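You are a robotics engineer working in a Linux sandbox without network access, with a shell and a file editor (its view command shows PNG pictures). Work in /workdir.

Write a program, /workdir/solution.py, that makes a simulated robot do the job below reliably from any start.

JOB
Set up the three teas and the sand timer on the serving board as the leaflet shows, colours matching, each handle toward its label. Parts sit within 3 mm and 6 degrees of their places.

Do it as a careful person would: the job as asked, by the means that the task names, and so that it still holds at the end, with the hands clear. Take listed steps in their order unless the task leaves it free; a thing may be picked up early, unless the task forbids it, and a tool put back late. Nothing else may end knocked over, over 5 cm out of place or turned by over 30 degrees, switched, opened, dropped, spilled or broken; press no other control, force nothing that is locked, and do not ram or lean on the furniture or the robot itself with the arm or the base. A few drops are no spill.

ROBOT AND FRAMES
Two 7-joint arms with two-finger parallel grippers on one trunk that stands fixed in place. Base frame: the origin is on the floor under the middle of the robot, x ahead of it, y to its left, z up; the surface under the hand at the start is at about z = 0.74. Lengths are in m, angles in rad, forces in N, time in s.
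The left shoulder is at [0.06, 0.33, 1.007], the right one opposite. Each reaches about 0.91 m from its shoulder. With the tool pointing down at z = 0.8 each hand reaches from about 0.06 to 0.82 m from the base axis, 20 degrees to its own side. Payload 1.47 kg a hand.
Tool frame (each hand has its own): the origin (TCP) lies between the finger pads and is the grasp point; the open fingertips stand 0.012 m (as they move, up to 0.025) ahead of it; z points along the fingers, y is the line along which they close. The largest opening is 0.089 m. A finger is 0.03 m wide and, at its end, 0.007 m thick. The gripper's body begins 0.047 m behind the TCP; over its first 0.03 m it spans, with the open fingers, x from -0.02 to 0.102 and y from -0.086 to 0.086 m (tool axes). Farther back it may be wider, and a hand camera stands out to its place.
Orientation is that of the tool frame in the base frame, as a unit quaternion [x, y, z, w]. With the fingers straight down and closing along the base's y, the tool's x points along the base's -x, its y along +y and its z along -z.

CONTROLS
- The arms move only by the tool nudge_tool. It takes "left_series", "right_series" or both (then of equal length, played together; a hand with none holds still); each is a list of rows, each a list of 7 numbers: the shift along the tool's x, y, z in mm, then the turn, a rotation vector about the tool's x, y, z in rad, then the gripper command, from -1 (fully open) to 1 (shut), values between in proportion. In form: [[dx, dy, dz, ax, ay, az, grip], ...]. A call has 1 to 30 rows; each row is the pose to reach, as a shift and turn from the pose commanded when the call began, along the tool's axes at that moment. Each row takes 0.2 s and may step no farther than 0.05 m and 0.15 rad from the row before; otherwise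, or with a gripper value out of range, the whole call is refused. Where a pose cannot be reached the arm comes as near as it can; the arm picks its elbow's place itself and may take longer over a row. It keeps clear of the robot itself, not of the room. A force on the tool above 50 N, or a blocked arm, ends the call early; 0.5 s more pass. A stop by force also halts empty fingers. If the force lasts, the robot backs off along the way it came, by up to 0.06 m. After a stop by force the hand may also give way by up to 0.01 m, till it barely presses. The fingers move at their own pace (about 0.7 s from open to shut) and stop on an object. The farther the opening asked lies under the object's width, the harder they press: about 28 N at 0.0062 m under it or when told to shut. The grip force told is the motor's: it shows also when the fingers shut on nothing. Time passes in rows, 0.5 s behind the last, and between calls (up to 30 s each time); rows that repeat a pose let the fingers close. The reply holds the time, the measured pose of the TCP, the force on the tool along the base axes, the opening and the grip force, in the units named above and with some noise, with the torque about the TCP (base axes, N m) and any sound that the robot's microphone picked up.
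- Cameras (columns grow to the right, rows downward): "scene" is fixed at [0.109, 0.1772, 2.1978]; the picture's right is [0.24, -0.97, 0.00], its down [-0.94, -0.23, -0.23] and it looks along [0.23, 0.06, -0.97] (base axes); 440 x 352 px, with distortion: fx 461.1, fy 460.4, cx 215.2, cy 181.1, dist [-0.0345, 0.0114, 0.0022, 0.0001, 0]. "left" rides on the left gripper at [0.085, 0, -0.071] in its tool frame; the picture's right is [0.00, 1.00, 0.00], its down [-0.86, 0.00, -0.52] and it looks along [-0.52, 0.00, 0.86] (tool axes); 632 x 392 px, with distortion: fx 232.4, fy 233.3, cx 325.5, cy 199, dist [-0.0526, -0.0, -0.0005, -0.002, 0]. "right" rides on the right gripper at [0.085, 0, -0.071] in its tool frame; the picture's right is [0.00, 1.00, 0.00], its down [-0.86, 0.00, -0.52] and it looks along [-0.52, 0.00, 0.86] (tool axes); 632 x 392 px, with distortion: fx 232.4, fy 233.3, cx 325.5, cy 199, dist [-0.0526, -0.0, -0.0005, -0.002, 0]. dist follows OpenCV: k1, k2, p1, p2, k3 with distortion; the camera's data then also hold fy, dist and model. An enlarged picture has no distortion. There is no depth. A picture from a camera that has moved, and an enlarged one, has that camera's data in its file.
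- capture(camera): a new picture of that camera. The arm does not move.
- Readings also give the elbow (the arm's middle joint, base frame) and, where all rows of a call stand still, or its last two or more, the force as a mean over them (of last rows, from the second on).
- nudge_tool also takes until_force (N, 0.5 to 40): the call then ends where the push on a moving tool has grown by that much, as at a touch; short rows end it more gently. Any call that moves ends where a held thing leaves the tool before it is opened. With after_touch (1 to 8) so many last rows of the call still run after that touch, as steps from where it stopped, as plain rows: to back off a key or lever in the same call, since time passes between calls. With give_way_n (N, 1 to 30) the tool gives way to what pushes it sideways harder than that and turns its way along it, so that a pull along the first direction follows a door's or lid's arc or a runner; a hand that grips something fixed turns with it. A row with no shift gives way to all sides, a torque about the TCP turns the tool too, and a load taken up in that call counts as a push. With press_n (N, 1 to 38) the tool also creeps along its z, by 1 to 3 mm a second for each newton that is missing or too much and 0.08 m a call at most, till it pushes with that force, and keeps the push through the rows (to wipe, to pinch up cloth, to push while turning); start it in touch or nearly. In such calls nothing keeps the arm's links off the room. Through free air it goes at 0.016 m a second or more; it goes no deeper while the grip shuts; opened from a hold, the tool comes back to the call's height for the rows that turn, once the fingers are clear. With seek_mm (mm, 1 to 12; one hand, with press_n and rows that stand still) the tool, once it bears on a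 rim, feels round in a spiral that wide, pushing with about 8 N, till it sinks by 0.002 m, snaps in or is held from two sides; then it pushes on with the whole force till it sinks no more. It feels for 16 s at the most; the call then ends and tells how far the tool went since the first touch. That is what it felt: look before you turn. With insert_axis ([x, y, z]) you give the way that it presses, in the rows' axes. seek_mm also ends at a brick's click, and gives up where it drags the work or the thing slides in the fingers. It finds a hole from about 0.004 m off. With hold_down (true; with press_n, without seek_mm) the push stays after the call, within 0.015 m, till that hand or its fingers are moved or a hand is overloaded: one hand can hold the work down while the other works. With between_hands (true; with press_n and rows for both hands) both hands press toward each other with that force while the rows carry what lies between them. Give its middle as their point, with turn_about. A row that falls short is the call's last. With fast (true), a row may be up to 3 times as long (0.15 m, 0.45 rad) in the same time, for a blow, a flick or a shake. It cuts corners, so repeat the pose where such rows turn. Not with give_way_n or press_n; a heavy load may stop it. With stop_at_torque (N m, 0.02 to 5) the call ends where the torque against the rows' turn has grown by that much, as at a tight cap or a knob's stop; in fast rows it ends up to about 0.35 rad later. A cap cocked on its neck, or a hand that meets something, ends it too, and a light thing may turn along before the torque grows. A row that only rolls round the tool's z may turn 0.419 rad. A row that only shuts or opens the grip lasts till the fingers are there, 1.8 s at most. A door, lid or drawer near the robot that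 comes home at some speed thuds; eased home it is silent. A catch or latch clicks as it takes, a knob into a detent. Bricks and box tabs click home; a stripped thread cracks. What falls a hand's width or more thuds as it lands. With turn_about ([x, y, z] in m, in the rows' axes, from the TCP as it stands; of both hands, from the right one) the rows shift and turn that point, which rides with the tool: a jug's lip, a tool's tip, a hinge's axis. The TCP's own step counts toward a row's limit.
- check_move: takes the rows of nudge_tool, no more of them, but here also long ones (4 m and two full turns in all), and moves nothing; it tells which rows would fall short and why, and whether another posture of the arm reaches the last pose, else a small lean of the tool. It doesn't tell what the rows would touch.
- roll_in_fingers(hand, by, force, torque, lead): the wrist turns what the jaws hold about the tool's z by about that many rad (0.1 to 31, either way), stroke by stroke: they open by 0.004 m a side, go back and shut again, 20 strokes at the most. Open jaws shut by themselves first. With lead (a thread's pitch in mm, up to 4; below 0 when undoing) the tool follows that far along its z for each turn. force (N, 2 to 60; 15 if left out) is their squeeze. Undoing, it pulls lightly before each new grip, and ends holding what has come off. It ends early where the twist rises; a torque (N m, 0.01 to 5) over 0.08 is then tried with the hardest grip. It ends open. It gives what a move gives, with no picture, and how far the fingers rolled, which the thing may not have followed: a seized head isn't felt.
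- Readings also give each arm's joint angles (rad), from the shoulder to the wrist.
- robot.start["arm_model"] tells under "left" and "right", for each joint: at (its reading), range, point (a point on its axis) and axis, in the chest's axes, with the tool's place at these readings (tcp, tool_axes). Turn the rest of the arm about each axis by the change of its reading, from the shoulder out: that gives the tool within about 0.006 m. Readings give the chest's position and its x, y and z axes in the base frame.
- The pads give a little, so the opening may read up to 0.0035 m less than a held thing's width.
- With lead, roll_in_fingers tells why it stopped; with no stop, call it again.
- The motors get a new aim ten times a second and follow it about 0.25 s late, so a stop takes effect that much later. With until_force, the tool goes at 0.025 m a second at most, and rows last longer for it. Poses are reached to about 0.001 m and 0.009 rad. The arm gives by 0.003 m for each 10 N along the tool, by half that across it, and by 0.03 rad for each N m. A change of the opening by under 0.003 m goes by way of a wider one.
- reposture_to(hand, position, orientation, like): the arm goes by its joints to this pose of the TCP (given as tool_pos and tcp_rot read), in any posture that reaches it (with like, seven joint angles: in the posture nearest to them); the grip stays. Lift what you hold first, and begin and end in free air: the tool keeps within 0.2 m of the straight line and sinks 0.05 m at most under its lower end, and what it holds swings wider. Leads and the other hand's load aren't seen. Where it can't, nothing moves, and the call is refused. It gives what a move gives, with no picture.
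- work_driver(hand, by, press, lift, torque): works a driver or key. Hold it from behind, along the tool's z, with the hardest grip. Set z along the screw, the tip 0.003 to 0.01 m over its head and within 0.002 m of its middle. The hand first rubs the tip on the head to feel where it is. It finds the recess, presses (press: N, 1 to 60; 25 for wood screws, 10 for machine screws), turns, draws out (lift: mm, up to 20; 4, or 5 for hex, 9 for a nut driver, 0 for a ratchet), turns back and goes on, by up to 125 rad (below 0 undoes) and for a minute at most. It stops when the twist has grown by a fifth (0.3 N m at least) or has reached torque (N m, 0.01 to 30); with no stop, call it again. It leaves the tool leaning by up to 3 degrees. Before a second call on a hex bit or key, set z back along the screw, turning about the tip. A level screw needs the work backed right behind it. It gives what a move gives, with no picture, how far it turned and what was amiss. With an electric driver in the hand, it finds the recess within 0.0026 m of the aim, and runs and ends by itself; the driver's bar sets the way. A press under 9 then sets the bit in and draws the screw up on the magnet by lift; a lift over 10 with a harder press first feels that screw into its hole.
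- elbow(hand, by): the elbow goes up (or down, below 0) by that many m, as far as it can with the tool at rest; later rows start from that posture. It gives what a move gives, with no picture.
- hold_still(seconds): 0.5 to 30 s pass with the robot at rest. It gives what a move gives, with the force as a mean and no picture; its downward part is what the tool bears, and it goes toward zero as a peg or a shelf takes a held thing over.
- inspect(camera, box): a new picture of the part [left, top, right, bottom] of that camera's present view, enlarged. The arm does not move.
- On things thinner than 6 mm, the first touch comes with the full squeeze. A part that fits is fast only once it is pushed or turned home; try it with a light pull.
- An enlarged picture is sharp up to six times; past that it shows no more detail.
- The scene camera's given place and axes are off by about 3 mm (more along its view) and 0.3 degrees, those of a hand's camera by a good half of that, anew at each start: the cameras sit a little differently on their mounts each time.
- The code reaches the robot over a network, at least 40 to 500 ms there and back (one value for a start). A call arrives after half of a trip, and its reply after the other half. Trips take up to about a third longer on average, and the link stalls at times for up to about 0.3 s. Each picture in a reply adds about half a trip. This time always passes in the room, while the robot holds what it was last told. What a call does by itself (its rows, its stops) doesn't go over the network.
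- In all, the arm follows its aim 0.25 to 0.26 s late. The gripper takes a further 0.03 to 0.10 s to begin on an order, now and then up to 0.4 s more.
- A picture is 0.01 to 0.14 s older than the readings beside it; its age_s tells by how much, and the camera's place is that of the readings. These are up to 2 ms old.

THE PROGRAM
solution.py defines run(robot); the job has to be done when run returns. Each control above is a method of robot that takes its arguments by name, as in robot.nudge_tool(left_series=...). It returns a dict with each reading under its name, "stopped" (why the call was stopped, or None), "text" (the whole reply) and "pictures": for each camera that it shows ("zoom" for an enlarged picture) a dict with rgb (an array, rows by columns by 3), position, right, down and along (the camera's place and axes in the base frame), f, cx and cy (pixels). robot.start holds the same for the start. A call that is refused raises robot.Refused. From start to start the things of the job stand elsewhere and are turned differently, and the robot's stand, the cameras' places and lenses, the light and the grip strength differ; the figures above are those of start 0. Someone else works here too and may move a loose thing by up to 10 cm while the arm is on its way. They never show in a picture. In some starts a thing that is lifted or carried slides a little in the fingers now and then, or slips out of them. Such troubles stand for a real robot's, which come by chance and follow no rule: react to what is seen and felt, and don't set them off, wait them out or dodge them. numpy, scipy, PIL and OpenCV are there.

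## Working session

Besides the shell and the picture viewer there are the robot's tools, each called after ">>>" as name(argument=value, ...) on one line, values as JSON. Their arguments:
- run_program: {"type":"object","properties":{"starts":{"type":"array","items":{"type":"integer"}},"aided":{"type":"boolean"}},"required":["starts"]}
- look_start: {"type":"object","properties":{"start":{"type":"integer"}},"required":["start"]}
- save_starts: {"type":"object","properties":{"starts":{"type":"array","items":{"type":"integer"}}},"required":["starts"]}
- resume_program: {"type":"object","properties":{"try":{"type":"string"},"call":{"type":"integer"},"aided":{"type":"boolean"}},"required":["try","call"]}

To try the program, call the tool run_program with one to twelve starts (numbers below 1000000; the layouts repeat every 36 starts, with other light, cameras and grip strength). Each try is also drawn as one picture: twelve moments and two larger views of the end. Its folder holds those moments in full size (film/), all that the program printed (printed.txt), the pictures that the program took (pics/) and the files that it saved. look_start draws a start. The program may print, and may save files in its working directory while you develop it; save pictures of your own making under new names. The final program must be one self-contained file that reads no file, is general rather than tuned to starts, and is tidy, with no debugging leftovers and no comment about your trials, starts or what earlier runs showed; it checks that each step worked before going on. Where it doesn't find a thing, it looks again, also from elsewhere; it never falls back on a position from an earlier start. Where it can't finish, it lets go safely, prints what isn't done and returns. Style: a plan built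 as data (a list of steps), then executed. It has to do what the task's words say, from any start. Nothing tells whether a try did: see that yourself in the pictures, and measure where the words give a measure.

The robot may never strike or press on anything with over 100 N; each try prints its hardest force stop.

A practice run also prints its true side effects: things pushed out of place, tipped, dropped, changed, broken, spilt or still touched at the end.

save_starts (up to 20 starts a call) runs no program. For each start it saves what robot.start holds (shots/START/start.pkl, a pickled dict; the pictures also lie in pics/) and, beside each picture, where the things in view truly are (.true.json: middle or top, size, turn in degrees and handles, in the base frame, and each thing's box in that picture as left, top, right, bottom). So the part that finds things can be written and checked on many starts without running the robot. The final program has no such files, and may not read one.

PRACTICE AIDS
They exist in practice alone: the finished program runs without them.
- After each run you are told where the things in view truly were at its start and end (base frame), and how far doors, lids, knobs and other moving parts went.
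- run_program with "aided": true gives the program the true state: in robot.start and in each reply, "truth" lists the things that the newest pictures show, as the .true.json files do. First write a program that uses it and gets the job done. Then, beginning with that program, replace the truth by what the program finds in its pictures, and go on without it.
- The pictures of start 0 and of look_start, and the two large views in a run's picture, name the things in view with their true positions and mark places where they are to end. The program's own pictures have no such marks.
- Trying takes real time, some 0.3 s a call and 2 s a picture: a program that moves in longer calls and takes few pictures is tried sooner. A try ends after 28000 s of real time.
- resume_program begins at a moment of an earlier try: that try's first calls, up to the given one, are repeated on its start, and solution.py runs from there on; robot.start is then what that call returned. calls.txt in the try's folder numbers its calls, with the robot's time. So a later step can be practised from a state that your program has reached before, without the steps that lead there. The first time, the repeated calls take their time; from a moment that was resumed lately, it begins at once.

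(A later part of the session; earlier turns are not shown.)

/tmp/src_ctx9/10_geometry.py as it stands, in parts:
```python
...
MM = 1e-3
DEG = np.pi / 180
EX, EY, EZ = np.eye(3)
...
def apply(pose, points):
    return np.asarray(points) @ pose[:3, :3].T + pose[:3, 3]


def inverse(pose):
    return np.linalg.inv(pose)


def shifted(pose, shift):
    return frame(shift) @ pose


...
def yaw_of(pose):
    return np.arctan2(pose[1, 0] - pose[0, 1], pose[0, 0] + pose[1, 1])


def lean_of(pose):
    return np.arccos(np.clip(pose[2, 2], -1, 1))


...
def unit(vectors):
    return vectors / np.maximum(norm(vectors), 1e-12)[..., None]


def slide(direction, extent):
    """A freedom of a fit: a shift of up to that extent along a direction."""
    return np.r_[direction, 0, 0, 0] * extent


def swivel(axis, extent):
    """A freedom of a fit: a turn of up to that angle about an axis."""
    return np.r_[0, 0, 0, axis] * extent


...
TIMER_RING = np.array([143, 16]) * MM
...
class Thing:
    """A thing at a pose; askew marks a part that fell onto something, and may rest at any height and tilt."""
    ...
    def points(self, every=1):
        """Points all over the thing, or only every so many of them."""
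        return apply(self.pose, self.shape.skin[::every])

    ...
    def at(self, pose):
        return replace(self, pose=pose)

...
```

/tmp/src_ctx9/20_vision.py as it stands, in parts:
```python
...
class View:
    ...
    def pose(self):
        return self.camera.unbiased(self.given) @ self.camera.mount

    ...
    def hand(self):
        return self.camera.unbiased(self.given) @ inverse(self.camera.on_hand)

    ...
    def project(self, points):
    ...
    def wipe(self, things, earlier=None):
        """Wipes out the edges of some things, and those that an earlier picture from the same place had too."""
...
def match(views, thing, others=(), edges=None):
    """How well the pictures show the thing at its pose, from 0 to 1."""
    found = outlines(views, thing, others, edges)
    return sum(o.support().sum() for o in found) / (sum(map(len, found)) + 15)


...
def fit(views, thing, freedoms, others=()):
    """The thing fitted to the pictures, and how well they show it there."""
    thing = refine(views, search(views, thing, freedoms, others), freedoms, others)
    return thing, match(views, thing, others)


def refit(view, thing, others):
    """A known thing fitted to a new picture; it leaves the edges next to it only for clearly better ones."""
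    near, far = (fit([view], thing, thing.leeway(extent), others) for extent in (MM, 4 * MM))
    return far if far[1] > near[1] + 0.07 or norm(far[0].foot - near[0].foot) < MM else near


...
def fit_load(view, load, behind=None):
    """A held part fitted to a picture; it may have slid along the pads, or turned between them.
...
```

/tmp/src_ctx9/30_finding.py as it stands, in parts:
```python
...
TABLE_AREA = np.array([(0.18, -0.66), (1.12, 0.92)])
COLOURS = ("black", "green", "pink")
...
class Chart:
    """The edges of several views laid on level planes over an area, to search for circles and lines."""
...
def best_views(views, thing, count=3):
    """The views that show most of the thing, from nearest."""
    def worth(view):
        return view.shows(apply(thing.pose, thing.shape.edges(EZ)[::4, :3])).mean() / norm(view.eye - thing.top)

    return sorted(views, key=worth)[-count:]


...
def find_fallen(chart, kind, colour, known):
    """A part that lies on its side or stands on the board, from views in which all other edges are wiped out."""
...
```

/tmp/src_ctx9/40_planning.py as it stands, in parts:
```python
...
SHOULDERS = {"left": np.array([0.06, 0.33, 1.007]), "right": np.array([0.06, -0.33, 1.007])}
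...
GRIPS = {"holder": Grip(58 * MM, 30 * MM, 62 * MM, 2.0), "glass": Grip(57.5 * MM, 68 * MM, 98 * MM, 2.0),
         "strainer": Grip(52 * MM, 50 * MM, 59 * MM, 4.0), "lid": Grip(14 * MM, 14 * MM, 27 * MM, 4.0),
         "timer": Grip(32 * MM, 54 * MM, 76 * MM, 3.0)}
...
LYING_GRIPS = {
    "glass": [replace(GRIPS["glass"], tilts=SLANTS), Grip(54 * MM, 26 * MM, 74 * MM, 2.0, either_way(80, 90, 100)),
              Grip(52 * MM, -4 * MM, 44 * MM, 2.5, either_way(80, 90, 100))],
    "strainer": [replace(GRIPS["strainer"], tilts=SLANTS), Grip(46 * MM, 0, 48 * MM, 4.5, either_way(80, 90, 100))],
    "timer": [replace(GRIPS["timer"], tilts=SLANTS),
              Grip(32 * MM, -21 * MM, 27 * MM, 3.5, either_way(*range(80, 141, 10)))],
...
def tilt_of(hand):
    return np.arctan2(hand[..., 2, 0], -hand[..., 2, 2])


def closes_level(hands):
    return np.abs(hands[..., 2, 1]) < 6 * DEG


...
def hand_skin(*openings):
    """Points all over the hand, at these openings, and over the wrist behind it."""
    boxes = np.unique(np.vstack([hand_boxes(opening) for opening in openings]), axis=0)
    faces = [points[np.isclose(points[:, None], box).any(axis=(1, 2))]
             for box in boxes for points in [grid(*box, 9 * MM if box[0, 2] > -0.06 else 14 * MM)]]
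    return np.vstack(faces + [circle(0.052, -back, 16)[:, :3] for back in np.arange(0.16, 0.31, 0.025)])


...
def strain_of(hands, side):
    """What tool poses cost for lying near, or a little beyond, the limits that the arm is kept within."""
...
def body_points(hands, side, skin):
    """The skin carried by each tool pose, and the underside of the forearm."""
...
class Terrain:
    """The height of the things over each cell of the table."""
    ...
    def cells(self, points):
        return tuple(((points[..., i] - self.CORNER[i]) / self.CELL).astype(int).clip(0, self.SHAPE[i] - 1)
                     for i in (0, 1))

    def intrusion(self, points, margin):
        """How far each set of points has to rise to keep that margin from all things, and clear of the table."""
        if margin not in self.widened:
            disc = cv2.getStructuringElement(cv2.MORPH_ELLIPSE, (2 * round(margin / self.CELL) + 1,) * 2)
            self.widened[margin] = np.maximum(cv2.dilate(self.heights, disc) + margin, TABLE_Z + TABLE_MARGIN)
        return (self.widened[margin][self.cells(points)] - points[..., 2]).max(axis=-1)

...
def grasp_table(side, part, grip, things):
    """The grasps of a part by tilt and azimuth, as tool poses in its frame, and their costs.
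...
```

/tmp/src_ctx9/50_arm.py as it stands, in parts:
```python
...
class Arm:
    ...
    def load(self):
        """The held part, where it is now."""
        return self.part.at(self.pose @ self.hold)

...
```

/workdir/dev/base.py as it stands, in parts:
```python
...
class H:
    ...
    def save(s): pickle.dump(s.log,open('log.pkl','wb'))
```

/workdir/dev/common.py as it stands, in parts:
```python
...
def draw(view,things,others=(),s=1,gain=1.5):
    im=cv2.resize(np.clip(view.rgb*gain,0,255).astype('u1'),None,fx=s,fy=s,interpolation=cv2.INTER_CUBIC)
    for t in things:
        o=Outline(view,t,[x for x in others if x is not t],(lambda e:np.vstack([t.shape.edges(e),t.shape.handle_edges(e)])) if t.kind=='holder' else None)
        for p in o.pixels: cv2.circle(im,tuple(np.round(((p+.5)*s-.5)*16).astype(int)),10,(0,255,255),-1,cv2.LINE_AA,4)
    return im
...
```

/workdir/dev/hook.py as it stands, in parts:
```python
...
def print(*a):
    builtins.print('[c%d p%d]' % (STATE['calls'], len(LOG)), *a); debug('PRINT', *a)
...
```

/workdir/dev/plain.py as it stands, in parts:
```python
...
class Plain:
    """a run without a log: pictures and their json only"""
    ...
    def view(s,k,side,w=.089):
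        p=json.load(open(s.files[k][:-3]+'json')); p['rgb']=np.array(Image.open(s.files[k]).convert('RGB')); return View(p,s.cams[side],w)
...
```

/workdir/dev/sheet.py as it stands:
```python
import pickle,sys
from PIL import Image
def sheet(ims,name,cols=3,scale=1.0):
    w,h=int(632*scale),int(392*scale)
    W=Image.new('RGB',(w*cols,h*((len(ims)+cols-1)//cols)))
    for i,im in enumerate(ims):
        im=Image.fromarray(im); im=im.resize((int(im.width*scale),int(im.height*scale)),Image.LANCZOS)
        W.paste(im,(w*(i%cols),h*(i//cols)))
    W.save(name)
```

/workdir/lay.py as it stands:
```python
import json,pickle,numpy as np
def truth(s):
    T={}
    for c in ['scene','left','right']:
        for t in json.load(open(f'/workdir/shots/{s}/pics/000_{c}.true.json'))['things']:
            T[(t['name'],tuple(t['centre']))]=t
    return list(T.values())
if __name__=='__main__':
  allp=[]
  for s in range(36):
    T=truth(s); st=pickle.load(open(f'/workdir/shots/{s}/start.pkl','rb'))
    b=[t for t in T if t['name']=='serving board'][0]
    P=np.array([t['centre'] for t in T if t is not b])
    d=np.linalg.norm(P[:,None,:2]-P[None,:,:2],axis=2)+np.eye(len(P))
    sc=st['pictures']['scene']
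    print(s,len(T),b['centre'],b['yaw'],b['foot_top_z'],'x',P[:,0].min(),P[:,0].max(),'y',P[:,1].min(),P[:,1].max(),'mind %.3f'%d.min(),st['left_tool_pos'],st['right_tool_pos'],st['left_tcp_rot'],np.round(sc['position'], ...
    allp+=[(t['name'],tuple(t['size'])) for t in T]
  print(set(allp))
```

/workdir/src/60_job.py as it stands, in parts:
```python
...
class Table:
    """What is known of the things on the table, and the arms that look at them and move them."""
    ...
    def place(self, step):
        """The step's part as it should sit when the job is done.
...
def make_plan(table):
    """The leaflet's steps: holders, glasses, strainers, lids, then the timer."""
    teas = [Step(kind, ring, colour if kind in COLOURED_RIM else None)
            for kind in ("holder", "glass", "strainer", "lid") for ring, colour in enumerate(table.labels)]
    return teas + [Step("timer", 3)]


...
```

View /workdir/runs/032_start152/film.png

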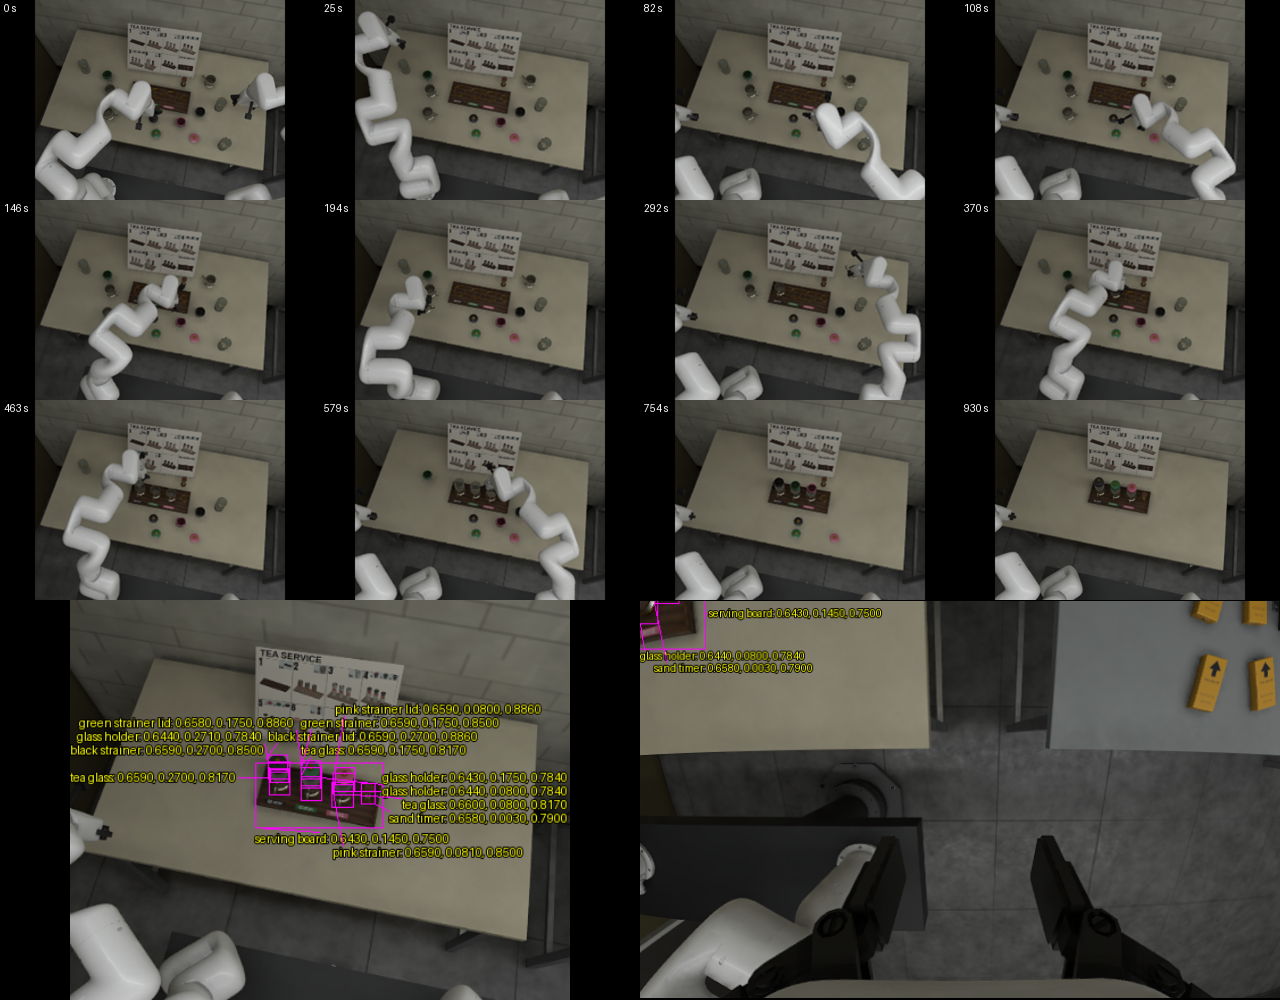

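>>> run_program(starts=[127,128,129,130,131,132,133])

```text
start 127: the program ran to its end; ended at 840 s after 506 calls; force stops 0; side effects: none; picture: runs/033_start127/film.png
truly, at the start (base frame, m): serving board middle [0.605, 0.1, 0.75], turned -90.0 degrees; glass holder middle [0.565, 0.589, 0.772], turned 100.0 degrees; tea glass middle [0.457, 0.283, 0.789], turned 35.0 degrees; black strainer middle [0.592, -0.198, 0.769], turned 15.0 degrees; black strainer lid middle [0.425, 0.412, 0.753], turned -39.0 degrees; glass holder middle [0.63, 0.417, 0.772], turned -17.0 degrees; tea glass middle [0.725, -0.022, 0.789], turned 175.0 degrees; green strainer middle [0.732, 0.169, 0.769], turned -84.0 degrees; green strainer lid middle [0.462, -0.223, 0.753], turned -96.0 degrees; glass holder middle [0.706, -0.408, 0.772], turned -162.0 degrees; tea glass middle [0.484, -0.092, 0.789], turned 106.0 degrees; pink strainer middle [0.519, -0.35, 0.769], turned -125.0 degrees; pink strainer lid middle [0.448, 0.17, 0.753], turned -89.0 degrees; sand timer middle [0.768, -0.135, 0.778], turned -56.0 degrees; tea leaflet middle [0.901, 0.161, 0.873], turned -96.0 degrees
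truly, at the end (base frame, m): serving board middle [0.605, 0.1, 0.75], turned -90.0 degrees; glass holder middle [0.606, 0.13, 0.784], turned -90.0 degrees; tea glass middle [0.622, 0.225, 0.817], turned 35.0 degrees; black strainer middle [0.621, 0.225, 0.85], turned 45.0 degrees; black strainer lid middle [0.621, 0.225, 0.886], turned -59.0 degrees; glass holder middle [0.606, 0.225, 0.784], turned -90.0 degrees; tea glass middle [0.621, 0.13, 0.817], turned -165.0 degrees; green strainer middle [0.62, 0.131, 0.85], turned -105.0 degrees; green strainer lid middle [0.621, 0.13, 0.886], turned -66.0 degrees; glass holder middle [0.606, 0.035, 0.784], turned -90.0 degrees; tea glass middle [0.622, 0.035, 0.817], turned 106.0 degrees; pink strainer middle [0.621, 0.035, 0.85], turned -96.0 degrees; pink strainer lid middle [0.621, 0.035, 0.886], turned -100.0 degrees; sand timer middle [0.621, -0.044, 0.79], turned -17.0 degrees

start 128: the program ran to its end; ended at 912 s after 569 calls; force stops 0; side effects: none; picture: runs/033_start128/film.png
truly, at the start (base frame, m): serving board middle [0.648, 0.078, 0.75], turned -89.0 degrees; glass holder middle [0.714, 0.352, 0.772], turned 151.0 degrees; tea glass middle [0.663, 0.466, 0.789], turned -2.0 degrees; black strainer middle [0.475, -0.372, 0.769], turned -154.0 degrees; black strainer lid middle [0.526, 0.362, 0.753], turned -8.0 degrees; glass holder middle [0.494, 0.465, 0.772], turned 37.0 degrees; tea glass middle [0.509, -0.227, 0.789], turned 79.0 degrees; green strainer middle [0.743, 0.557, 0.769], turned 111.0 degrees; green strainer lid middle [0.432, -0.103, 0.753], turned -163.0 degrees; glass holder middle [0.692, -0.356, 0.772], turned 169.0 degrees; tea glass middle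 [0.681, -0.159, 0.789], turned -117.0 degrees; pink strainer middle [0.447, 0.214, 0.769], turned -122.0 degrees; pink strainer lid middle [0.512, 0.114, 0.753], turned -72.0 degrees; sand timer middle [0.765, -0.109, 0.778], turned 118.0 degrees
truly, at the end (base frame, m): serving board middle [0.648, 0.078, 0.75], turned -89.0 degrees; glass holder middle [0.646, 0.202, 0.784], turned -88.0 degrees; tea glass middle [0.661, 0.203, 0.817], turned -21.0 degrees; black strainer middle [0.662, 0.203, 0.85], turned -143.0 degrees; black strainer lid middle [0.662, 0.202, 0.886], turned -17.0 degrees; glass holder middle [0.648, 0.107, 0.784], turned -88.0 degrees; tea glass middle [0.663, 0.108, 0.817], turned 80.0 degrees; green strainer middle [0.663, 0.107, 0.85], turned 63.0 degrees; green strainer lid middle [0.663, 0.108, 0.886], turned -132.0 degrees; glass holder middle [0.65, 0.013, 0.784], turned -89.0 degrees; tea glass middle [0.665, 0.013, 0.817], turned -106.0 degrees; pink strainer middle [0.665, 0.013, 0.85], turned -140.0 degrees; pink strainer lid middle [0.665, 0.013, 0.886], turned -71.0 degrees; sand timer middle [0.667, -0.065, 0.79], turned 138.0 degrees
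holder on ring 3: the holder slipped out of the fingers

start 129: the program ran to its end; ended at 974 s after 563 calls; force stops 0; side effects: none; picture: runs/033_start129/film.png
truly, at the start (base frame, m): serving board middle [0.494, 0.183, 0.75], turned -90.0 degrees; glass holder middle [0.65, 0.219, 0.772], turned 162.0 degrees; tea glass middle [0.61, 0.466, 0.789], turned -84.0 degrees; black strainer middle [0.63, 0.02, 0.769], turned -143.0 degrees; black strainer lid middle [0.318, 0.31, 0.753], turned -113.0 degrees; glass holder middle [0.402, 0.552, 0.772], turned 90.0 degrees; tea glass middle [0.456, -0.139, 0.789], turned -33.0 degrees; green strainer middle [0.429, 0.442, 0.769], turned -11.0 degrees; green strainer lid middle [0.314, 0.068, 0.753], turned 5.0 degrees; glass holder middle [0.589, -0.092, 0.772], turned 89.0 degrees; tea glass middle [0.497, -0.287, 0.789], turned 110.0 degrees; pink strainer middle [0.36, -0.066, 0.769], turned 88.0 degrees; pink strainer lid middle [0.352, 0.17, 0.753], turned -127.0 degrees; sand timer middle [0.709, -0.19, 0.778], turned 179.0 degrees
truly, at the end (base frame, m): serving board middle [0.494, 0.183, 0.75], turned -90.0 degrees; glass holder middle [0.494, 0.308, 0.784], turned -90.0 degrees; tea glass middle [0.51, 0.212, 0.817], turned -135.0 degrees; black strainer middle [0.51, 0.307, 0.85], turned -113.0 degrees; black strainer lid middle [0.51, 0.308, 0.886], turned -94.0 degrees; glass holder middle [0.494, 0.213, 0.784], turned -90.0 degrees; tea glass middle [0.51, 0.307, 0.817], turned 17.0 degrees; green strainer middle [0.51, 0.213, 0.85], turned -61.0 degrees; green strainer lid middle [0.51, 0.213, 0.886], turned 45.0 degrees; glass holder middle [0.494,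 0.118, 0.784], turned -90.0 degrees; tea glass middle [0.509, 0.118, 0.817], turned 134.0 degrees; pink strainer middle [0.509, 0.117, 0.85], turned 87.0 degrees; pink strainer lid middle [0.508, 0.117, 0.886], turned -127.0 degrees; sand timer middle [0.51, 0.039, 0.79], turned 109.0 degrees
glass on ring 3: the glass is not where it was

start 130: the program ran to its end; ended at 1148 s after 693 calls; force stops 0; side effects: none; picture: runs/033_start130/film.png
truly, at the start (base frame, m): serving board middle [0.627, 0.281, 0.75], turned -85.0 degrees; glass holder middle [0.661, 0.554, 0.772], turned 40.0 degrees; tea glass middle [0.763, 0.69, 0.789], turned 137.0 degrees; black strainer middle [0.467, 0.121, 0.769], turned -149.0 degrees; black strainer lid middle [0.51, 0.532, 0.753], turned 88.0 degrees; glass holder middle [0.477, 0.72, 0.772], turned -172.0 degrees; tea glass middle [0.737, -0.008, 0.789], turned 108.0 degrees; green strainer middle [0.406, 0.569, 0.769], turned 146.0 degrees; green strainer lid middle [0.639, 0.003, 0.753], turned -35.0 degrees; glass holder middle [0.763, -0.151, 0.772], turned -166.0 degrees; tea glass middle [0.594, -0.116, 0.789], turned 165.0 degrees; pink strainer middle [0.495, -0.151, 0.769], turned 46.0 degrees; pink strainer lid middle [0.469, 0.447, 0.753], turned 179.0 degrees; sand timer middle [0.424, 0.206, 0.778], turned -32.0 degrees
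truly, at the end (base frame, m): serving board middle [0.627, 0.281, 0.75], turned -85.0 degrees; glass holder middle [0.619, 0.405, 0.784], turned -86.0 degrees; tea glass middle [0.634, 0.407, 0.817], turned 82.0 degrees; black strainer middle [0.633, 0.407, 0.85], turned -84.0 degrees; black strainer lid middle [0.632, 0.406, 0.886], turned 72.0 degrees; glass holder middle [0.625, 0.311, 0.784], turned -85.0 degrees; tea glass middle [0.648, 0.217, 0.817], turned 93.0 degrees; green strainer middle [0.64, 0.312, 0.85], turned 73.0 degrees; green strainer lid middle [0.641, 0.312, 0.886], turned -10.0 degrees; glass holder middle [0.633, 0.216, 0.784], turned -86.0 degrees; tea glass middle [0.64, 0.312, 0.817], turned 169.0 degrees; pink strainer middle [0.648, 0.217, 0.85], turned 70.0 degrees; pink strainer lid middle [0.648, 0.217, 0.886], turned 143.0 degrees; sand timer middle [0.566, 0.201, 0.77], turned -40.0 degrees
holder on ring 2: the holder is not under the hand
glass on ring 2: the glass slipped out of the fingers
glass on ring 2: the glass slipped out of the fingers
green strainer on ring 2: the green strainer slipped out of the fingers
timer on ring 4: the timer does not go in
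timer on ring 4: the timer slipped out of the fingers
timer on ring 4: the timer is out of reach
timer on ring 4: the timer is out of reach
timer on ring 4: the timer is out of reach
timer on ring 4: the timer is out of reach
timer on ring 4: the timer is out of reach
timer on ring 4: the timer is out of reach
not done: timer on ring 4

start 131: the program ran to its end; ended at 932 s after 550 calls; force stops 0; side effects: none; picture: runs/033_start131/film.png
truly, at the start (base frame, m): serving board middle [0.655, 0.05, 0.75], turned -90.0 degrees; glass holder middle [0.85, 0.336, 0.772], turned 154.0 degrees; tea glass middle [0.693, 0.343, 0.789], turned 49.0 degrees; black strainer middle [0.572, -0.219, 0.769], turned 51.0 degrees; black strainer lid middle [0.401, -0.001, 0.753], turned 149.0 degrees; glass holder middle [0.531, 0.514, 0.772], turned 1.0 degrees; tea glass middle [0.785, 0.023, 0.789], turned -148.0 degrees; green strainer middle [0.505, 0.264, 0.769], turned 126.0 degrees; green strainer lid middle [0.519, 0.03, 0.753], turned 53.0 degrees; glass holder middle [0.712, -0.328, 0.772], turned -19.0 degrees; tea glass middle [0.613, -0.433, 0.789], turned -109.0 degrees; pink strainer middle [0.472, -0.196, 0.769], turned 45.0 degrees; pink strainer lid middle [0.463, 0.167, 0.753], turned 49.0 degrees; sand timer middle [0.784, -0.166, 0.778], turned -173.0 degrees
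truly, at the end (base frame, m): serving board middle [0.655, 0.05, 0.75], turned -90.0 degrees; glass holder middle [0.656, 0.079, 0.784], turned -90.0 degrees; tea glass middle [0.672, 0.174, 0.817], turned 39.0 degrees; black strainer middle [0.672, 0.175, 0.85], turned 91.0 degrees; black strainer lid middle [0.671, 0.175, 0.886], turned 179.0 degrees; glass holder middle [0.657, 0.175, 0.784], turned -91.0 degrees; tea glass middle [0.672, 0.079, 0.817], turned 172.0 degrees; green strainer middle [0.672, 0.079, 0.85], turned 106.0 degrees; green strainer lid middle [0.672, 0.079, 0.886], turned 63.0 degrees; glass holder middle [0.656, -0.015, 0.784], turned -90.0 degrees; tea glass middle [0.671, -0.015, 0.817], turned -62.0 degrees; pink strainer middle [0.671, -0.014, 0.85], turned 56.0 degrees; pink strainer lid middle [0.671, -0.015, 0.886], turned 25.0 degrees; sand timer middle [0.672, -0.093, 0.79], turned -123.0 degrees

start 132: the program ran to its end; ended at 900 s after 574 calls; force stops 0; side effects: none; picture: runs/033_start132/film.png
truly, at the start (base frame, m): serving board middle [0.61, 0.182, 0.75], turned -78.0 degrees; glass holder middle [0.684, 0.541, 0.772], turned 20.0 degrees; tea glass middle [0.797, 0.613, 0.789], turned 33.0 degrees; black strainer middle [0.613, -0.269, 0.769], turned -89.0 degrees; black strainer lid middle [0.439, 0.181, 0.753], turned 155.0 degrees; glass holder middle [0.473, 0.582, 0.772], turned 128.0 degrees; tea glass middle [0.721, -0.102, 0.789], turned 0.0 degrees; green strainer middle [0.412, 0.337, 0.769], turned -34.0 degrees; green strainer lid middle [0.415, -0.146, 0.753], turned -53.0 degrees; glass holder middle [0.811, -0.236, 0.772], turned -56.0 degrees; tea glass middle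 [0.464, -0.25, 0.789], turned 31.0 degrees; pink strainer middle [0.523, -0.119, 0.769], turned -168.0 degrees; pink strainer lid middle [0.452, 0.448, 0.753], turned 141.0 degrees; sand timer middle [0.394, 0.08, 0.778], turned 104.0 degrees
truly, at the end (base frame, m): serving board middle [0.61, 0.182, 0.75], turned -78.0 degrees; glass holder middle [0.586, 0.305, 0.784], turned -79.0 degrees; tea glass middle [0.619, 0.214, 0.817], turned -36.0 degrees; black strainer middle [0.601, 0.308, 0.85], turned -15.0 degrees; black strainer lid middle [0.601, 0.308, 0.886], turned 176.0 degrees; glass holder middle [0.604, 0.211, 0.784], turned -78.0 degrees; tea glass middle [0.639, 0.122, 0.817], turned 32.0 degrees; green strainer middle [0.62, 0.214, 0.85], turned -52.0 degrees; green strainer lid middle [0.62, 0.214, 0.886], turned -18.0 degrees; glass holder middle [0.625, 0.119, 0.784], turned -78.0 degrees; tea glass middle [0.601, 0.308, 0.817], turned 93.0 degrees; pink strainer middle [0.64, 0.122, 0.85], turned -147.0 degrees; pink strainer lid middle [0.639, 0.122, 0.886], turned 96.0 degrees; sand timer middle [0.654, 0.045, 0.79], turned 76.0 degrees
green lid on ring 2: the green lid slipped out of the fingers
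pink lid on ring 3: the pink lid slipped out of the fingers

start 133: the program ran to its end; ended at 877 s after 560 calls; force stops 0; side effects: none; picture: runs/033_start133/film.png
truly, at the start (base frame, m): serving board middle [0.63, 0.038, 0.75], turned 95.0 degrees; glass holder middle [0.398, 0.296, 0.772], turned 97.0 degrees; tea glass middle [0.446, 0.376, 0.789], turned 0.0 degrees; black strainer middle [0.413, -0.234, 0.769], turned 57.0 degrees; black strainer lid middle [0.535, 0.283, 0.753], turned 139.0 degrees; glass holder middle [0.682, 0.37, 0.772], turned 47.0 degrees; tea glass middle [0.651, -0.272, 0.789], turned 161.0 degrees; green strainer middle [0.596, 0.494, 0.769], turned 11.0 degrees; green strainer lid middle [0.428, 0.147, 0.753], turned -92.0 degrees; glass holder middle [0.545, -0.204, 0.772], turned 88.0 degrees; tea glass middle [0.545, -0.322, 0.789], turned 63.0 degrees; pink strainer middle [0.49, -0.111, 0.769], turned 28.0 degrees; pink strainer lid middle [0.495, -0.009, 0.753], turned 100.0 degrees; sand timer middle [0.396, 0.064, 0.778], turned 166.0 degrees
truly, at the end (base frame, m): serving board middle [0.63, 0.038, 0.75], turned 95.0 degrees; glass holder middle [0.624, 0.103, 0.784], turned 95.0 degrees; tea glass middle [0.61, 0.102, 0.817], turned -46.0 degrees; black strainer middle [0.625, -0.088, 0.85], turned 62.0 degrees; black strainer lid middle [0.625, -0.088, 0.886], turned 101.0 degrees; glass holder middle [0.632, 0.008, 0.784], turned 95.0 degrees; tea glass middle [0.617, 0.006, 0.817], turned -164.0 degrees; green strainer middle [0.618, 0.007, 0.85], turned -35.0 degrees; green strainer lid middle [0.617, 0.007, 0.886], turned -107.0 degrees; glass holder middle [0.64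, -0.086, 0.784], turned 95.0 degrees; tea glass middle [0.626, -0.088, 0.817], turned 88.0 degrees; pink strainer middle [0.61, 0.101, 0.85], turned 53.0 degrees; pink strainer lid middle [0.61, 0.101, 0.886], turned 135.0 degrees; sand timer middle [0.603, 0.18, 0.79], turned -90.0 degrees
holder on ring 3: the holder slipped out of the fingers
black lid on ring 1: the black lid is not under the hand
```

```bash
cd /workdir; python - <<'E'
import glob,json,numpy as np,sys
from PIL import Image,ImageDraw
d='runs/033_start130'
fs={int(f.split('/')[-1].split('_')[0]):f for f in glob.glob(d+'/pics/*.png') if '/000_' not in f}
ks=sorted(fs)
calls=[l.split() for l in open(d+'/calls.txt')]
pc=[c for c in calls if c[-1] in('inspect','capture')]
print(len(ks),len(pc))
sel=list(zip(ks,pc))[-27:]
W=Image.new('RGB',(1264,261*4))
for i,(k,c) in enumerate(sel):
    p=json.load(open(fs[k][:-3]+'json')); print(k,c[0],c[1],np.round(p['position'],4),np.round(p['along'],2),np.round(p['down'],2))
E
```

```text
134 134
588 538 842.2 [0.506  0.1779 0.9493] [-0.49  0.17 -0.86] [-0.81  0.29  0.52]
590 540 844.3 [0.5053 0.176  0.9247] [-0.49  0.17 -0.86] [-0.81  0.29  0.52]
594 544 851.9 [0.5016 0.176  1.0058] [-0.49  0.18 -0.86] [-0.8   0.29  0.52]
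597 547 856.2 [0.6253 0.0319 1.0052] [-0.21  0.47 -0.85] [-0.36  0.78  0.52]
601 551 862.2 [0.6908 0.0594 0.9282] [-0.22  0.47 -0.85] [-0.35  0.78  0.52]
605 555 868.5 [0.6914 0.0642 0.9284] [-0.23  0.47 -0.85] [-0.36  0.77  0.52]
609 559 874.5 [0.6903 0.0616 0.9301] [-0.21  0.47 -0.86] [-0.35  0.78  0.52]
614 563 880.5 [0.6899 0.0622 0.9299] [-0.22  0.47 -0.85] [-0.35  0.78  0.52]
618 567 887.0 [0.6886 0.0656 0.9391] [-0.2   0.41 -0.89] [-0.37  0.81  0.46]
622 571 893.6 [0.689  0.0659 0.9406] [-0.2   0.41 -0.89] [-0.37  0.81  0.46]
626 575 900.1 [0.69   0.0655 0.9387] [-0.2   0.42 -0.89] [-0.38  0.8   0.46]
630 579 906.4 [0.687  0.0656 0.9401] [-0.19  0.42 -0.89] [-0.37  0.81  0.46]
639 588 921.4 [0.545  0.3227 1.0155] [-0.46 -0.   -0.89] [-0.89 -0.    0.46]
640 589 921.6 [0.5448 0.3229 1.0164] [-0.46 -0.   -0.89] [-0.89 -0.    0.46]
663 611 964.3 [0.5499 0.3224 0.9498] [-0.51 -0.   -0.86] [-0.86 -0.01  0.51]
665 613 966.4 [0.5524 0.3272 0.9227] [-0.52 -0.   -0.86] [-0.86 -0.01  0.52]
669 617 974.1 [0.5499 0.3272 1.0051] [-0.52 -0.   -0.86] [-0.86 -0.01  0.52]
678 625 984.7 [0.4424 0.2045 1.2413] [-0.28 -0.   -0.96] [-0.96 -0.    0.28]
681 628 986.9 [0.4419 0.3252 1.2413] [-0.27 -0.   -0.96] [-0.96 -0.    0.27]
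689 636 996.1 [0.4608 0.3001 1.2405] [-0.28 -0.   -0.96] [-0.96 -0.    0.28]
694 641 1000.7 [0.7594 0.2988 1.2411] [-0.28 -0.   -0.96] [-0.96 -0.    0.28]
697 644 1004.1 [0.7297 0.5778 1.2404] [-0.28 -0.   -0.96] [-0.96 -0.    0.28]
700 647 1007.6 [0.4606 0.6002 1.2415] [-0.28 -0.   -0.96] [-0.96 -0.    0.28]
708 655 1015.5 [ 0.4613 -0.3013  1.2392] [-0.28  0.   -0.96] [-0.96 -0.    0.28]
713 660 1020.1 [ 0.7593 -0.3     1.2404] [-0.28  0.   -0.96] [-0.96 -0.    0.28]
716 663 1023.5 [ 0.7006 -0.0312  1.2411] [-0.28  0.   -0.96] [-0.96 -0.    0.28]
719 666 1026.8 [ 4.5950e-01 -6.0000e-04  1.2384e+00] [-0.28  0.   -0.96] [-0.96 -0.    0.28]
```

```bash
cd /workdir; cat > dev/pics.py <<'E'
import glob,sys
from PIL import Image,ImageDraw
d='/workdir/runs/'+sys.argv[1]; out=sys.argv[2]; cols=int(sys.argv[3]); ks=sys.argv[4:]
w=1264//cols; h=w*392//632
W=Image.new('RGB',(w*cols,h*(-(-len(ks)//cols))))
for i,k in enumerate(ks):
    im=Image.open(glob.glob(f'{d}/pics/{int(k):03d}_*.png')[0]).convert('RGB').resize((w,h),Image.LANCZOS); ImageDraw.Draw(im).text((5,5),k,fill='yellow'); W.paste(im,(w*(i%cols),h*(i//cols)))
W.save(out)
E
python dev/pics.py 033_start130 v/s130.png 3 590 594 597 601 605 609 614 618 630 639 663 665 669 678 689
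```

```text
(no output)
```

View /workdir/v/s130.png

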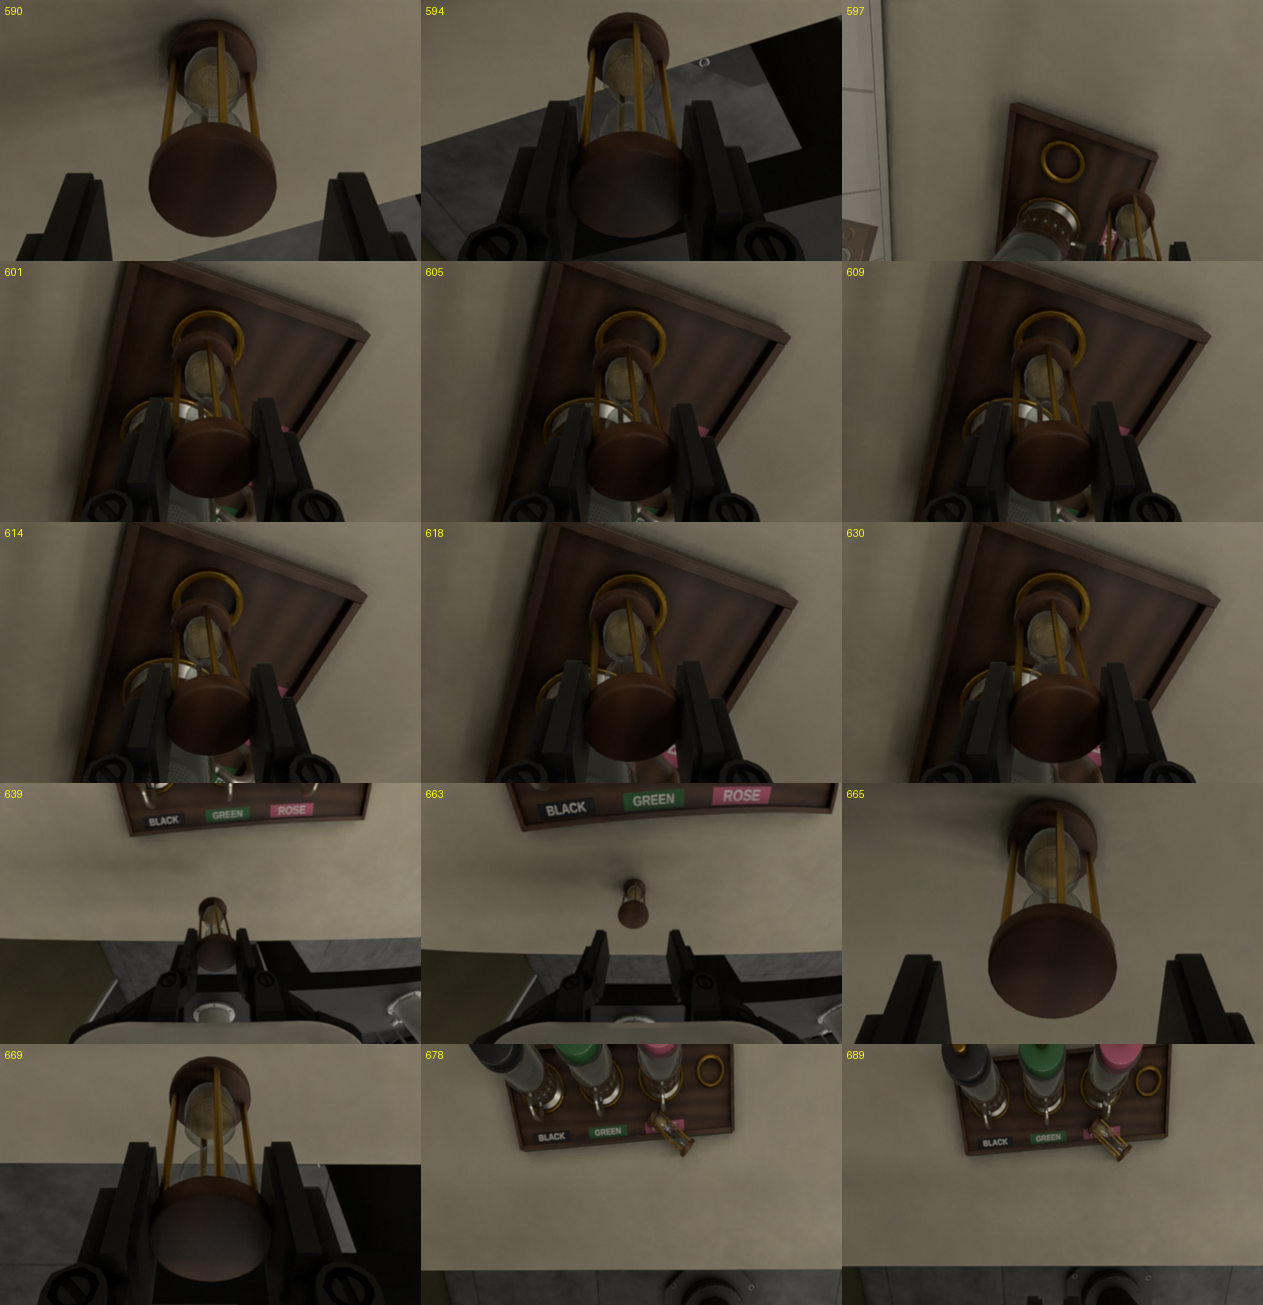

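```bash
cd /workdir/dev; cat common.py | head -40; cat t58.py; time python plain.py 033_start130
```

```text
import os,sys,glob,pickle,json,time
sys.path.insert(0,'/workdir')
exec(''.join(open(f).read() for f in sorted(glob.glob('/workdir/src/*.py'))))
from lay import truth
from sheet import sheet
np.set_printoptions(suppress=True,linewidth=170,precision=4)
KIND={'glass holder':'holder','tea glass':'glass','sand timer':'timer','serving board':'board','tea leaflet':'leaflet'}
def as_thing(t):
    n=t['name']; k=KIND.get(n,'lid' if 'lid' in n else 'strainer'); a=np.radians(t['yaw'])
    p=np.array([*t['centre'][:2],t['foot_top_z'][0]]); T=upright(p,a)
    if k=='holder': T=T@frame([0,.0153,0])
    if k=='leaflet': T=T@frame([0,-.0965,0])
    return Thing(k,T,n.split()[0] if k in('lid','strainer') else None)
def true_things(s): return [as_thing(t) for t in truth(s%36)]
def log_hand(l): c=l['cam']; return frame(l['r'][c+'_tool_pos'],Rotation.from_quat(l['r'][c+'_tcp_rot']).as_rotvec())
def draw(view,things,others=(),s=1,gain=1.5):
    im=cv2.resize(np.clip(view.rgb*gain,0,255).astype('u1'),None,fx=s,fy=s,interpolation=cv2.INTER_CUBIC)
    for t in things:
        o=Outline(view,t,[x for x in others if x is not t],(lambda e:np.vstack([t.shape.edges(e),t.shape.handle_edges(e)])) if t.kind=='holder' else None)
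        for p in o.pixels: cv2.circle(im,tuple(np.round(((p+.5)*s-.5)*16).astype(int)),10,(0,255,255),-1,cv2.LINE_AA,4)
    return im
from PIL import Image
class Run:
    def __init__(s,d):
        d=sorted(glob.glob(f'/workdir/runs/{d}*'))[0]; P=pickle.load(open(d+'/log.pkl','rb')); s.log=P['log']; s.mounts={k:v.copy() for k,v in P['mounts'].items()}; s.dir=d
        s.files=[f for f in sorted(glob.glob(d+'/pics/*.png'),key=lambda f:int(f.split('/')[-1].split('_')[0])) if '/000_' not in f]
        assert len(s.files)==len(s.log),(len(s.files),len(s.log))
        s.cams={k:Camera() for k in s.mounts}
        for l in s.log: s.cams[l['cam']].compare(given_pose(l['pic']),log_hand(l))
        if os.path.exists(d+'/mounts.pkl'): s.mounts=pickle.load(open(d+'/mounts.pkl','rb'))
        for k in s.cams: s.cams[k].mount=s.mounts[k]
    def view(s,p):
        l=s.log[p-1]; l['pic']['rgb']=np.array(Image.open(s.files[p-1]).convert('RGB')); return View(l['pic'],s.cams[l['cam']],l['r'][l['cam']+'_width'])
    def things(s,p): return [Thing(*t) for t in s.log[p-1]['things']]
    def load(s,p): return [Thing(*t) for t in s.log[p-1]['load']]
    def truth(s,p):
        T=s.log[p-1]['truth']; return T['things'] if isinstance(T,dict) else T
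from plain import *
R=Plain('031_start116'); T,M=pickle.load(open('/tmp/031_start116.pkl','rb')); T=[Thing(*t) for t in T]
for k in M: R.cams[k].mount=M[k]
board=T[0]; timer=[t for t in T if t.kind=='timer'][0]
v=R.view(526,'right',.048); timer,sc=refit(v,timer,[]); print(timer.foot,sc)
g=GRIPS['timer']; hold=inverse(v.hand)@shifted(timer.pose,EZ*(g.high-g.low+12*MM)); ims=[]; hold[1,3]+=float(sys.argv[1])*MM
board,sc=refit(R.view(535,'right',.032),board,[]); print(board.foot,sc)
for k in (531,539,544,548,552,557,560,563):
    v=R.view(k,'right',.0316); load=timer.at(v.hand@hold); new,sc=fit_load(v,load,board if k>531 else None)
    print(k,'before %.2f after %.2f'%(match([v],load),sc),'foot moved',(new.foot-load.foot)/MM,'pitch %.1f'%(turn_of(new.pose@inverse(load.pose))@v.hand[:3,1]/DEG),'hand tilt %.1f'%(tilt_of(v.hand)/DEG))
    hold=inverse(v.hand)@new.pose; ims.append(draw(v,[new],[],gain=1.6)[:, 100:532])
Image.fromarray(np.vstack([np.hstack(ims[i:i+4]) for i in range(0,len(ims),4)])).save('/workdir/v/a.png')
real	0m36.920s
user	0m35.370s
sys	0m2.779s
```

```bash
cd /workdir/dev; cat > t63.py <<'E'
from plain import *
R=Plain('033_start130'); T,M=pickle.load(open('/tmp/033_start130.pkl','rb')); T=[Thing(*t) for t in T]
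for k in M: R.cams[k].mount=M[k]
board=T[0]; timer=[t for t in T if t.kind=='timer'][0]
v=R.view(590,'left',.048); timer,sc=refit(v,timer,[]); print(timer.foot,sc)
g=GRIPS['timer']; hold=inverse(v.hand)@shifted(timer.pose,EZ*(g.high-g.low+12*MM)); ims=[]; hold[1,3]=0
board,sc=refit(R.view(597,'left',.032),board,[]); print(board.foot,sc,yaw_of(board.pose)/DEG,'ring',apply(board.pose,(*TIMER_RING,0)))
for k in (594,597,601,605,609,614,618,622,626,630,640):
    v=R.view(k,'left',.0316); load=timer.at(v.hand@hold); new,sc=fit_load(v,load,board if 597<k<639 else None)
    cl=v.hand[:3,1]; ax=unit(np.cross(cl,EZ))
    free,fs=fit([v],new,[slide(ax,2*MM),slide(cl,2*MM),slide(EZ,2*MM),swivel(cl,4*DEG),swivel(ax,5*DEG)])
    loc=lambda t:(apply(inverse(v.hand),t.foot)/MM).round(1)
    b2,bs=refit(v,board,[free])
    print(k,'before %.2f after %.2f'%(match([v],load),sc),'foot',loc(new),'| free %.2f'%fs,'foot',loc(free),'top',(apply(inverse(v.hand),free.top)/MM).round(1),'ring',apply(b2.pose,(*TIMER_RING,0))[:2],'%.2f'%bs)
    if k!=597: hold=inverse(v.hand)@new.pose
    if k in(594,601,605,618): ims+=[draw(v,[new],[],gain=2)[:, 166:466],draw(v,[free],[],gain=2)[:, 166:466]]
Image.fromarray(np.vstack([np.hstack(ims[i:i+4]) for i in range(0,len(ims),4)])).save('/workdir/v/a.png')
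E
python t63.py
```

```text
[0.4238 0.2056 0.74  ] 0.7143891584440578
[0.6274 0.2791 0.74  ] 0.6476975469688101 -85.38063596242685 ring [0.6548 0.1378 0.74  ]
594 before 0.26 after 0.56 foot [ 0.4 -0.6 79.4] | free 0.58 foot [ 0.6 -0.7 78.9] top [ 1.  -0.1  2.9] ring [0.6548 0.1378] 0.00
597 before 0.16 after 0.46 foot [-7.3 -2.5 91.1] | free 0.52 foot [-4.1 -4.6 90.2] top [-7.2 -3.2 14.3] ring [0.6548 0.1378] 0.67
601 before 0.11 after 0.29 foot [ 2.8  0.1 79.5] | free 0.55 foot [ 0.1 -4.3 80.1] top [1.3 0.1 4.3] ring [0.6548 0.1376] 0.60
605 before 0.22 after 0.27 foot [ 2.1 -0.7 79.6] | free 0.54 foot [-0.1 -4.3 80. ] top [1.5 0.1 4.2] ring [0.655  0.1379] 0.62
609 before 0.29 after 0.29 foot [ 2.7 -0.3 79.5] | free 0.54 foot [-0.4 -4.1 80.2] top [1.2 0.1 4.4] ring [0.655  0.1377] 0.60
614 before 0.09 after 0.26 foot [ 5.5  0.  79.6] | free 0.51 foot [14.8 -3.2 78.6] top [6.  0.7 3.2] ring [0.655  0.1376] 0.59
618 before 0.41 after 0.42 foot [ 6.5  0.4 79.7] | free 0.58 foot [ 7.3 -3.1 79.3] top [5.3 0.5 3.4] ring [0.6548 0.138 ] 0.61
622 before 0.41 after 0.42 foot [ 7.3  0.5 79.6] | free 0.54 foot [ 7.9 -2.7 78.5] top [6.1 0.6 2.6] ring [0.6551 0.138 ] 0.61
626 before 0.39 after 0.48 foot [ 6.8 -0.7 79.5] | free 0.55 foot [ 7.  -2.2 79.2] top [5.6 0.4 3.2] ring [0.6553 0.1381] 0.63
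630 before 0.40 after 0.42 foot [ 6.7 -0.  79.4] | free 0.56 foot [ 8.3 -3.8 80. ] top [ 4.5 -0.   4.2] ring [0.6552 0.1382] 0.60
640 before 0.24 after 0.24 foot [ 7.  -0.3 79.4] | free 0.63 foot [-1.  -5.  81.9] top [3.  0.3 6.2] ring [0.6548 0.1378] 0.00
```

View /workdir/v/a.png

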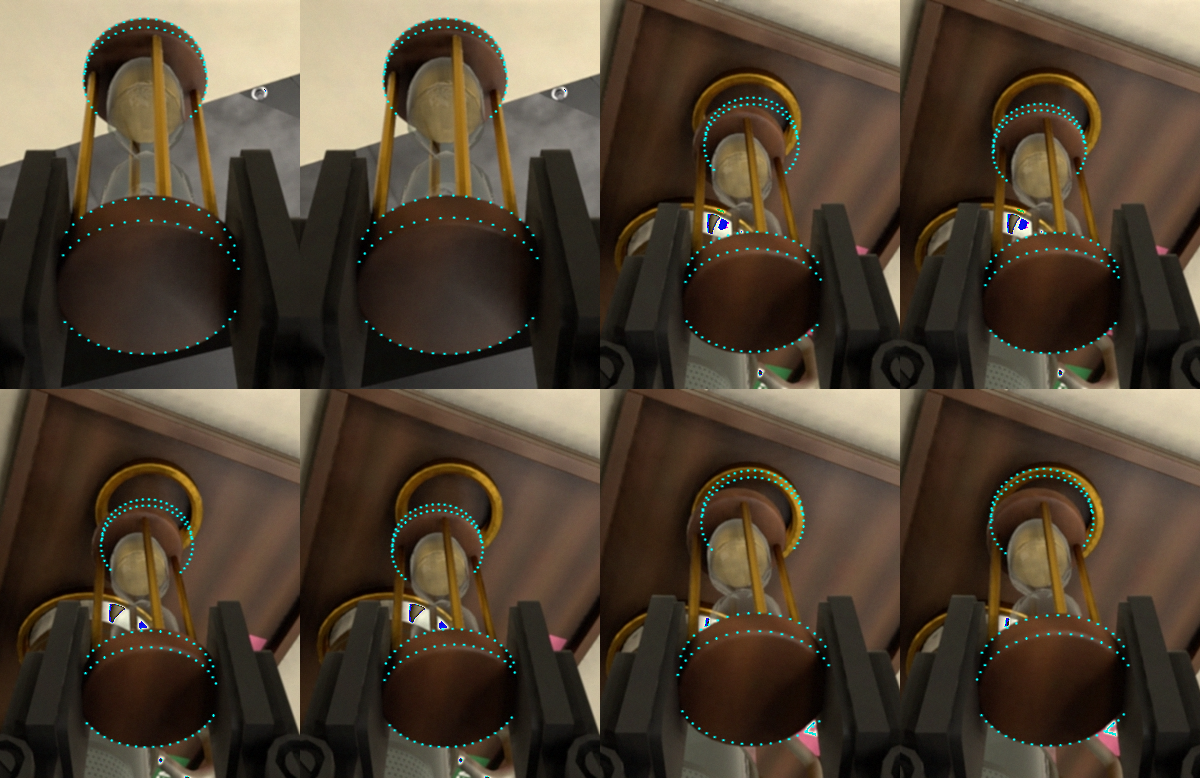

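```bash
cd /workdir/dev; cat > t64.py <<'E'
from plain import *
R=Plain('033_start130'); T,M=pickle.load(open('/tmp/033_start130.pkl','rb')); T=[Thing(*t) for t in T]
for k in M: R.cams[k].mount=M[k]
first=[R.view(k,'left' if i<4 else 'right') for i,k in enumerate(R.keys[:8])]
for v in first: v.wipe([t for t in T if t.kind in GRIPS])
tb=Table.__new__(Table); tb.board=T[0]; tb.board_while_empty={}; tb.labels=list(COLOURS)
outline=cv2.convexHull(np.vstack([t.points(50) for t in T])[:,:2].astype('f4'))
things=T[:2]+[tb.place(s) for s in make_plan(tb)[:-1]]
views=[R.view(k,'left' if i<4 else 'right') for i,k in enumerate(R.keys[-8:])]
for v,e in zip(views,first): v.wipe(things[2:],e)
p=find_fallen(Chart(views,TABLE_AREA),'timer',None,things)
print(p.middle,p.foot,p.top,lean_of(p.pose)/DEG,p.askew)
pickle.dump(([(t.kind,t.pose,t.colour,t.askew) for t in things+[p]],outline),open('/tmp/s130.pkl','wb'))
ims=[]
for v in best_views(views,p):
    c=v.project(p.middle).astype(int); im=draw(v,[p],[],s=4,gain=2); ims.append(im[max(c[1]*4-200,0):c[1]*4+200,c[0]*4-200:c[0]*4+200])
Image.fromarray(np.hstack([cv2.resize(i,(400,400)) for i in ims])).save('/workdir/v/a.png')
E
python t64.py; cat > t65.py <<'E'
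from common import *
T,outline=pickle.load(open('/tmp/s130.pkl','rb')); T=[Thing(*t) for t in T]; p=T[-1]; others=T[:-1]
for side in SHOULDERS:
    for grip in LYING_GRIPS['timer']:
        g,c=grasp_table(side,p,grip,others); H=(p.pose@g)
        lv=closes_level(H); print(side,grip.low,'level',lv.sum(),'finite',np.isfinite(c).sum(),c.min())
        for i,j in np.argwhere(lv):
            h=H[i,j]; st=strain_of(h,side)
            if np.isfinite(st):
                pts=body_points(h[None],side,hand_skin(grip.width,grip.approach)); te=Terrain(others)
                te.intrusion(pts,2*MM); d=te.widened[2*MM][te.cells(pts[0])]-pts[0][:,2]; w=np.argmax(d)
                print('   tilt',grip.tilts[i],'az',j*10,'handtilt %.0f'%(tilt_of(h)/DEG),'strain %.1f'%st,'intr %.1f'%(d[w]/MM),'at',pts[0][w],'tool',(apply(inverse(h),pts[0][w])/MM).round(),c[i,j])
E
python t65.py | head -70
```

```text
Traceback (most recent call last):
  File "/workdir/dev/t64.py", line 11, in <module>
    p=find_fallen(Chart(views,TABLE_AREA),'timer',None,things)
  File "<string>", line 871, in find_fallen
NameError: name 'debug' is not defined
Traceback (most recent call last):
  File "/workdir/dev/t65.py", line 2, in <module>
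    T,outline=pickle.load(open('/tmp/s130.pkl','rb')); T=[Thing(*t) for t in T]; p=T[-1]; others=T[:-1]
                          ~~~~^^^^^^^^^^^^^^^^^^^^^^
FileNotFoundError: [Errno 2] No such file or directory: '/tmp/s130.pkl'
```

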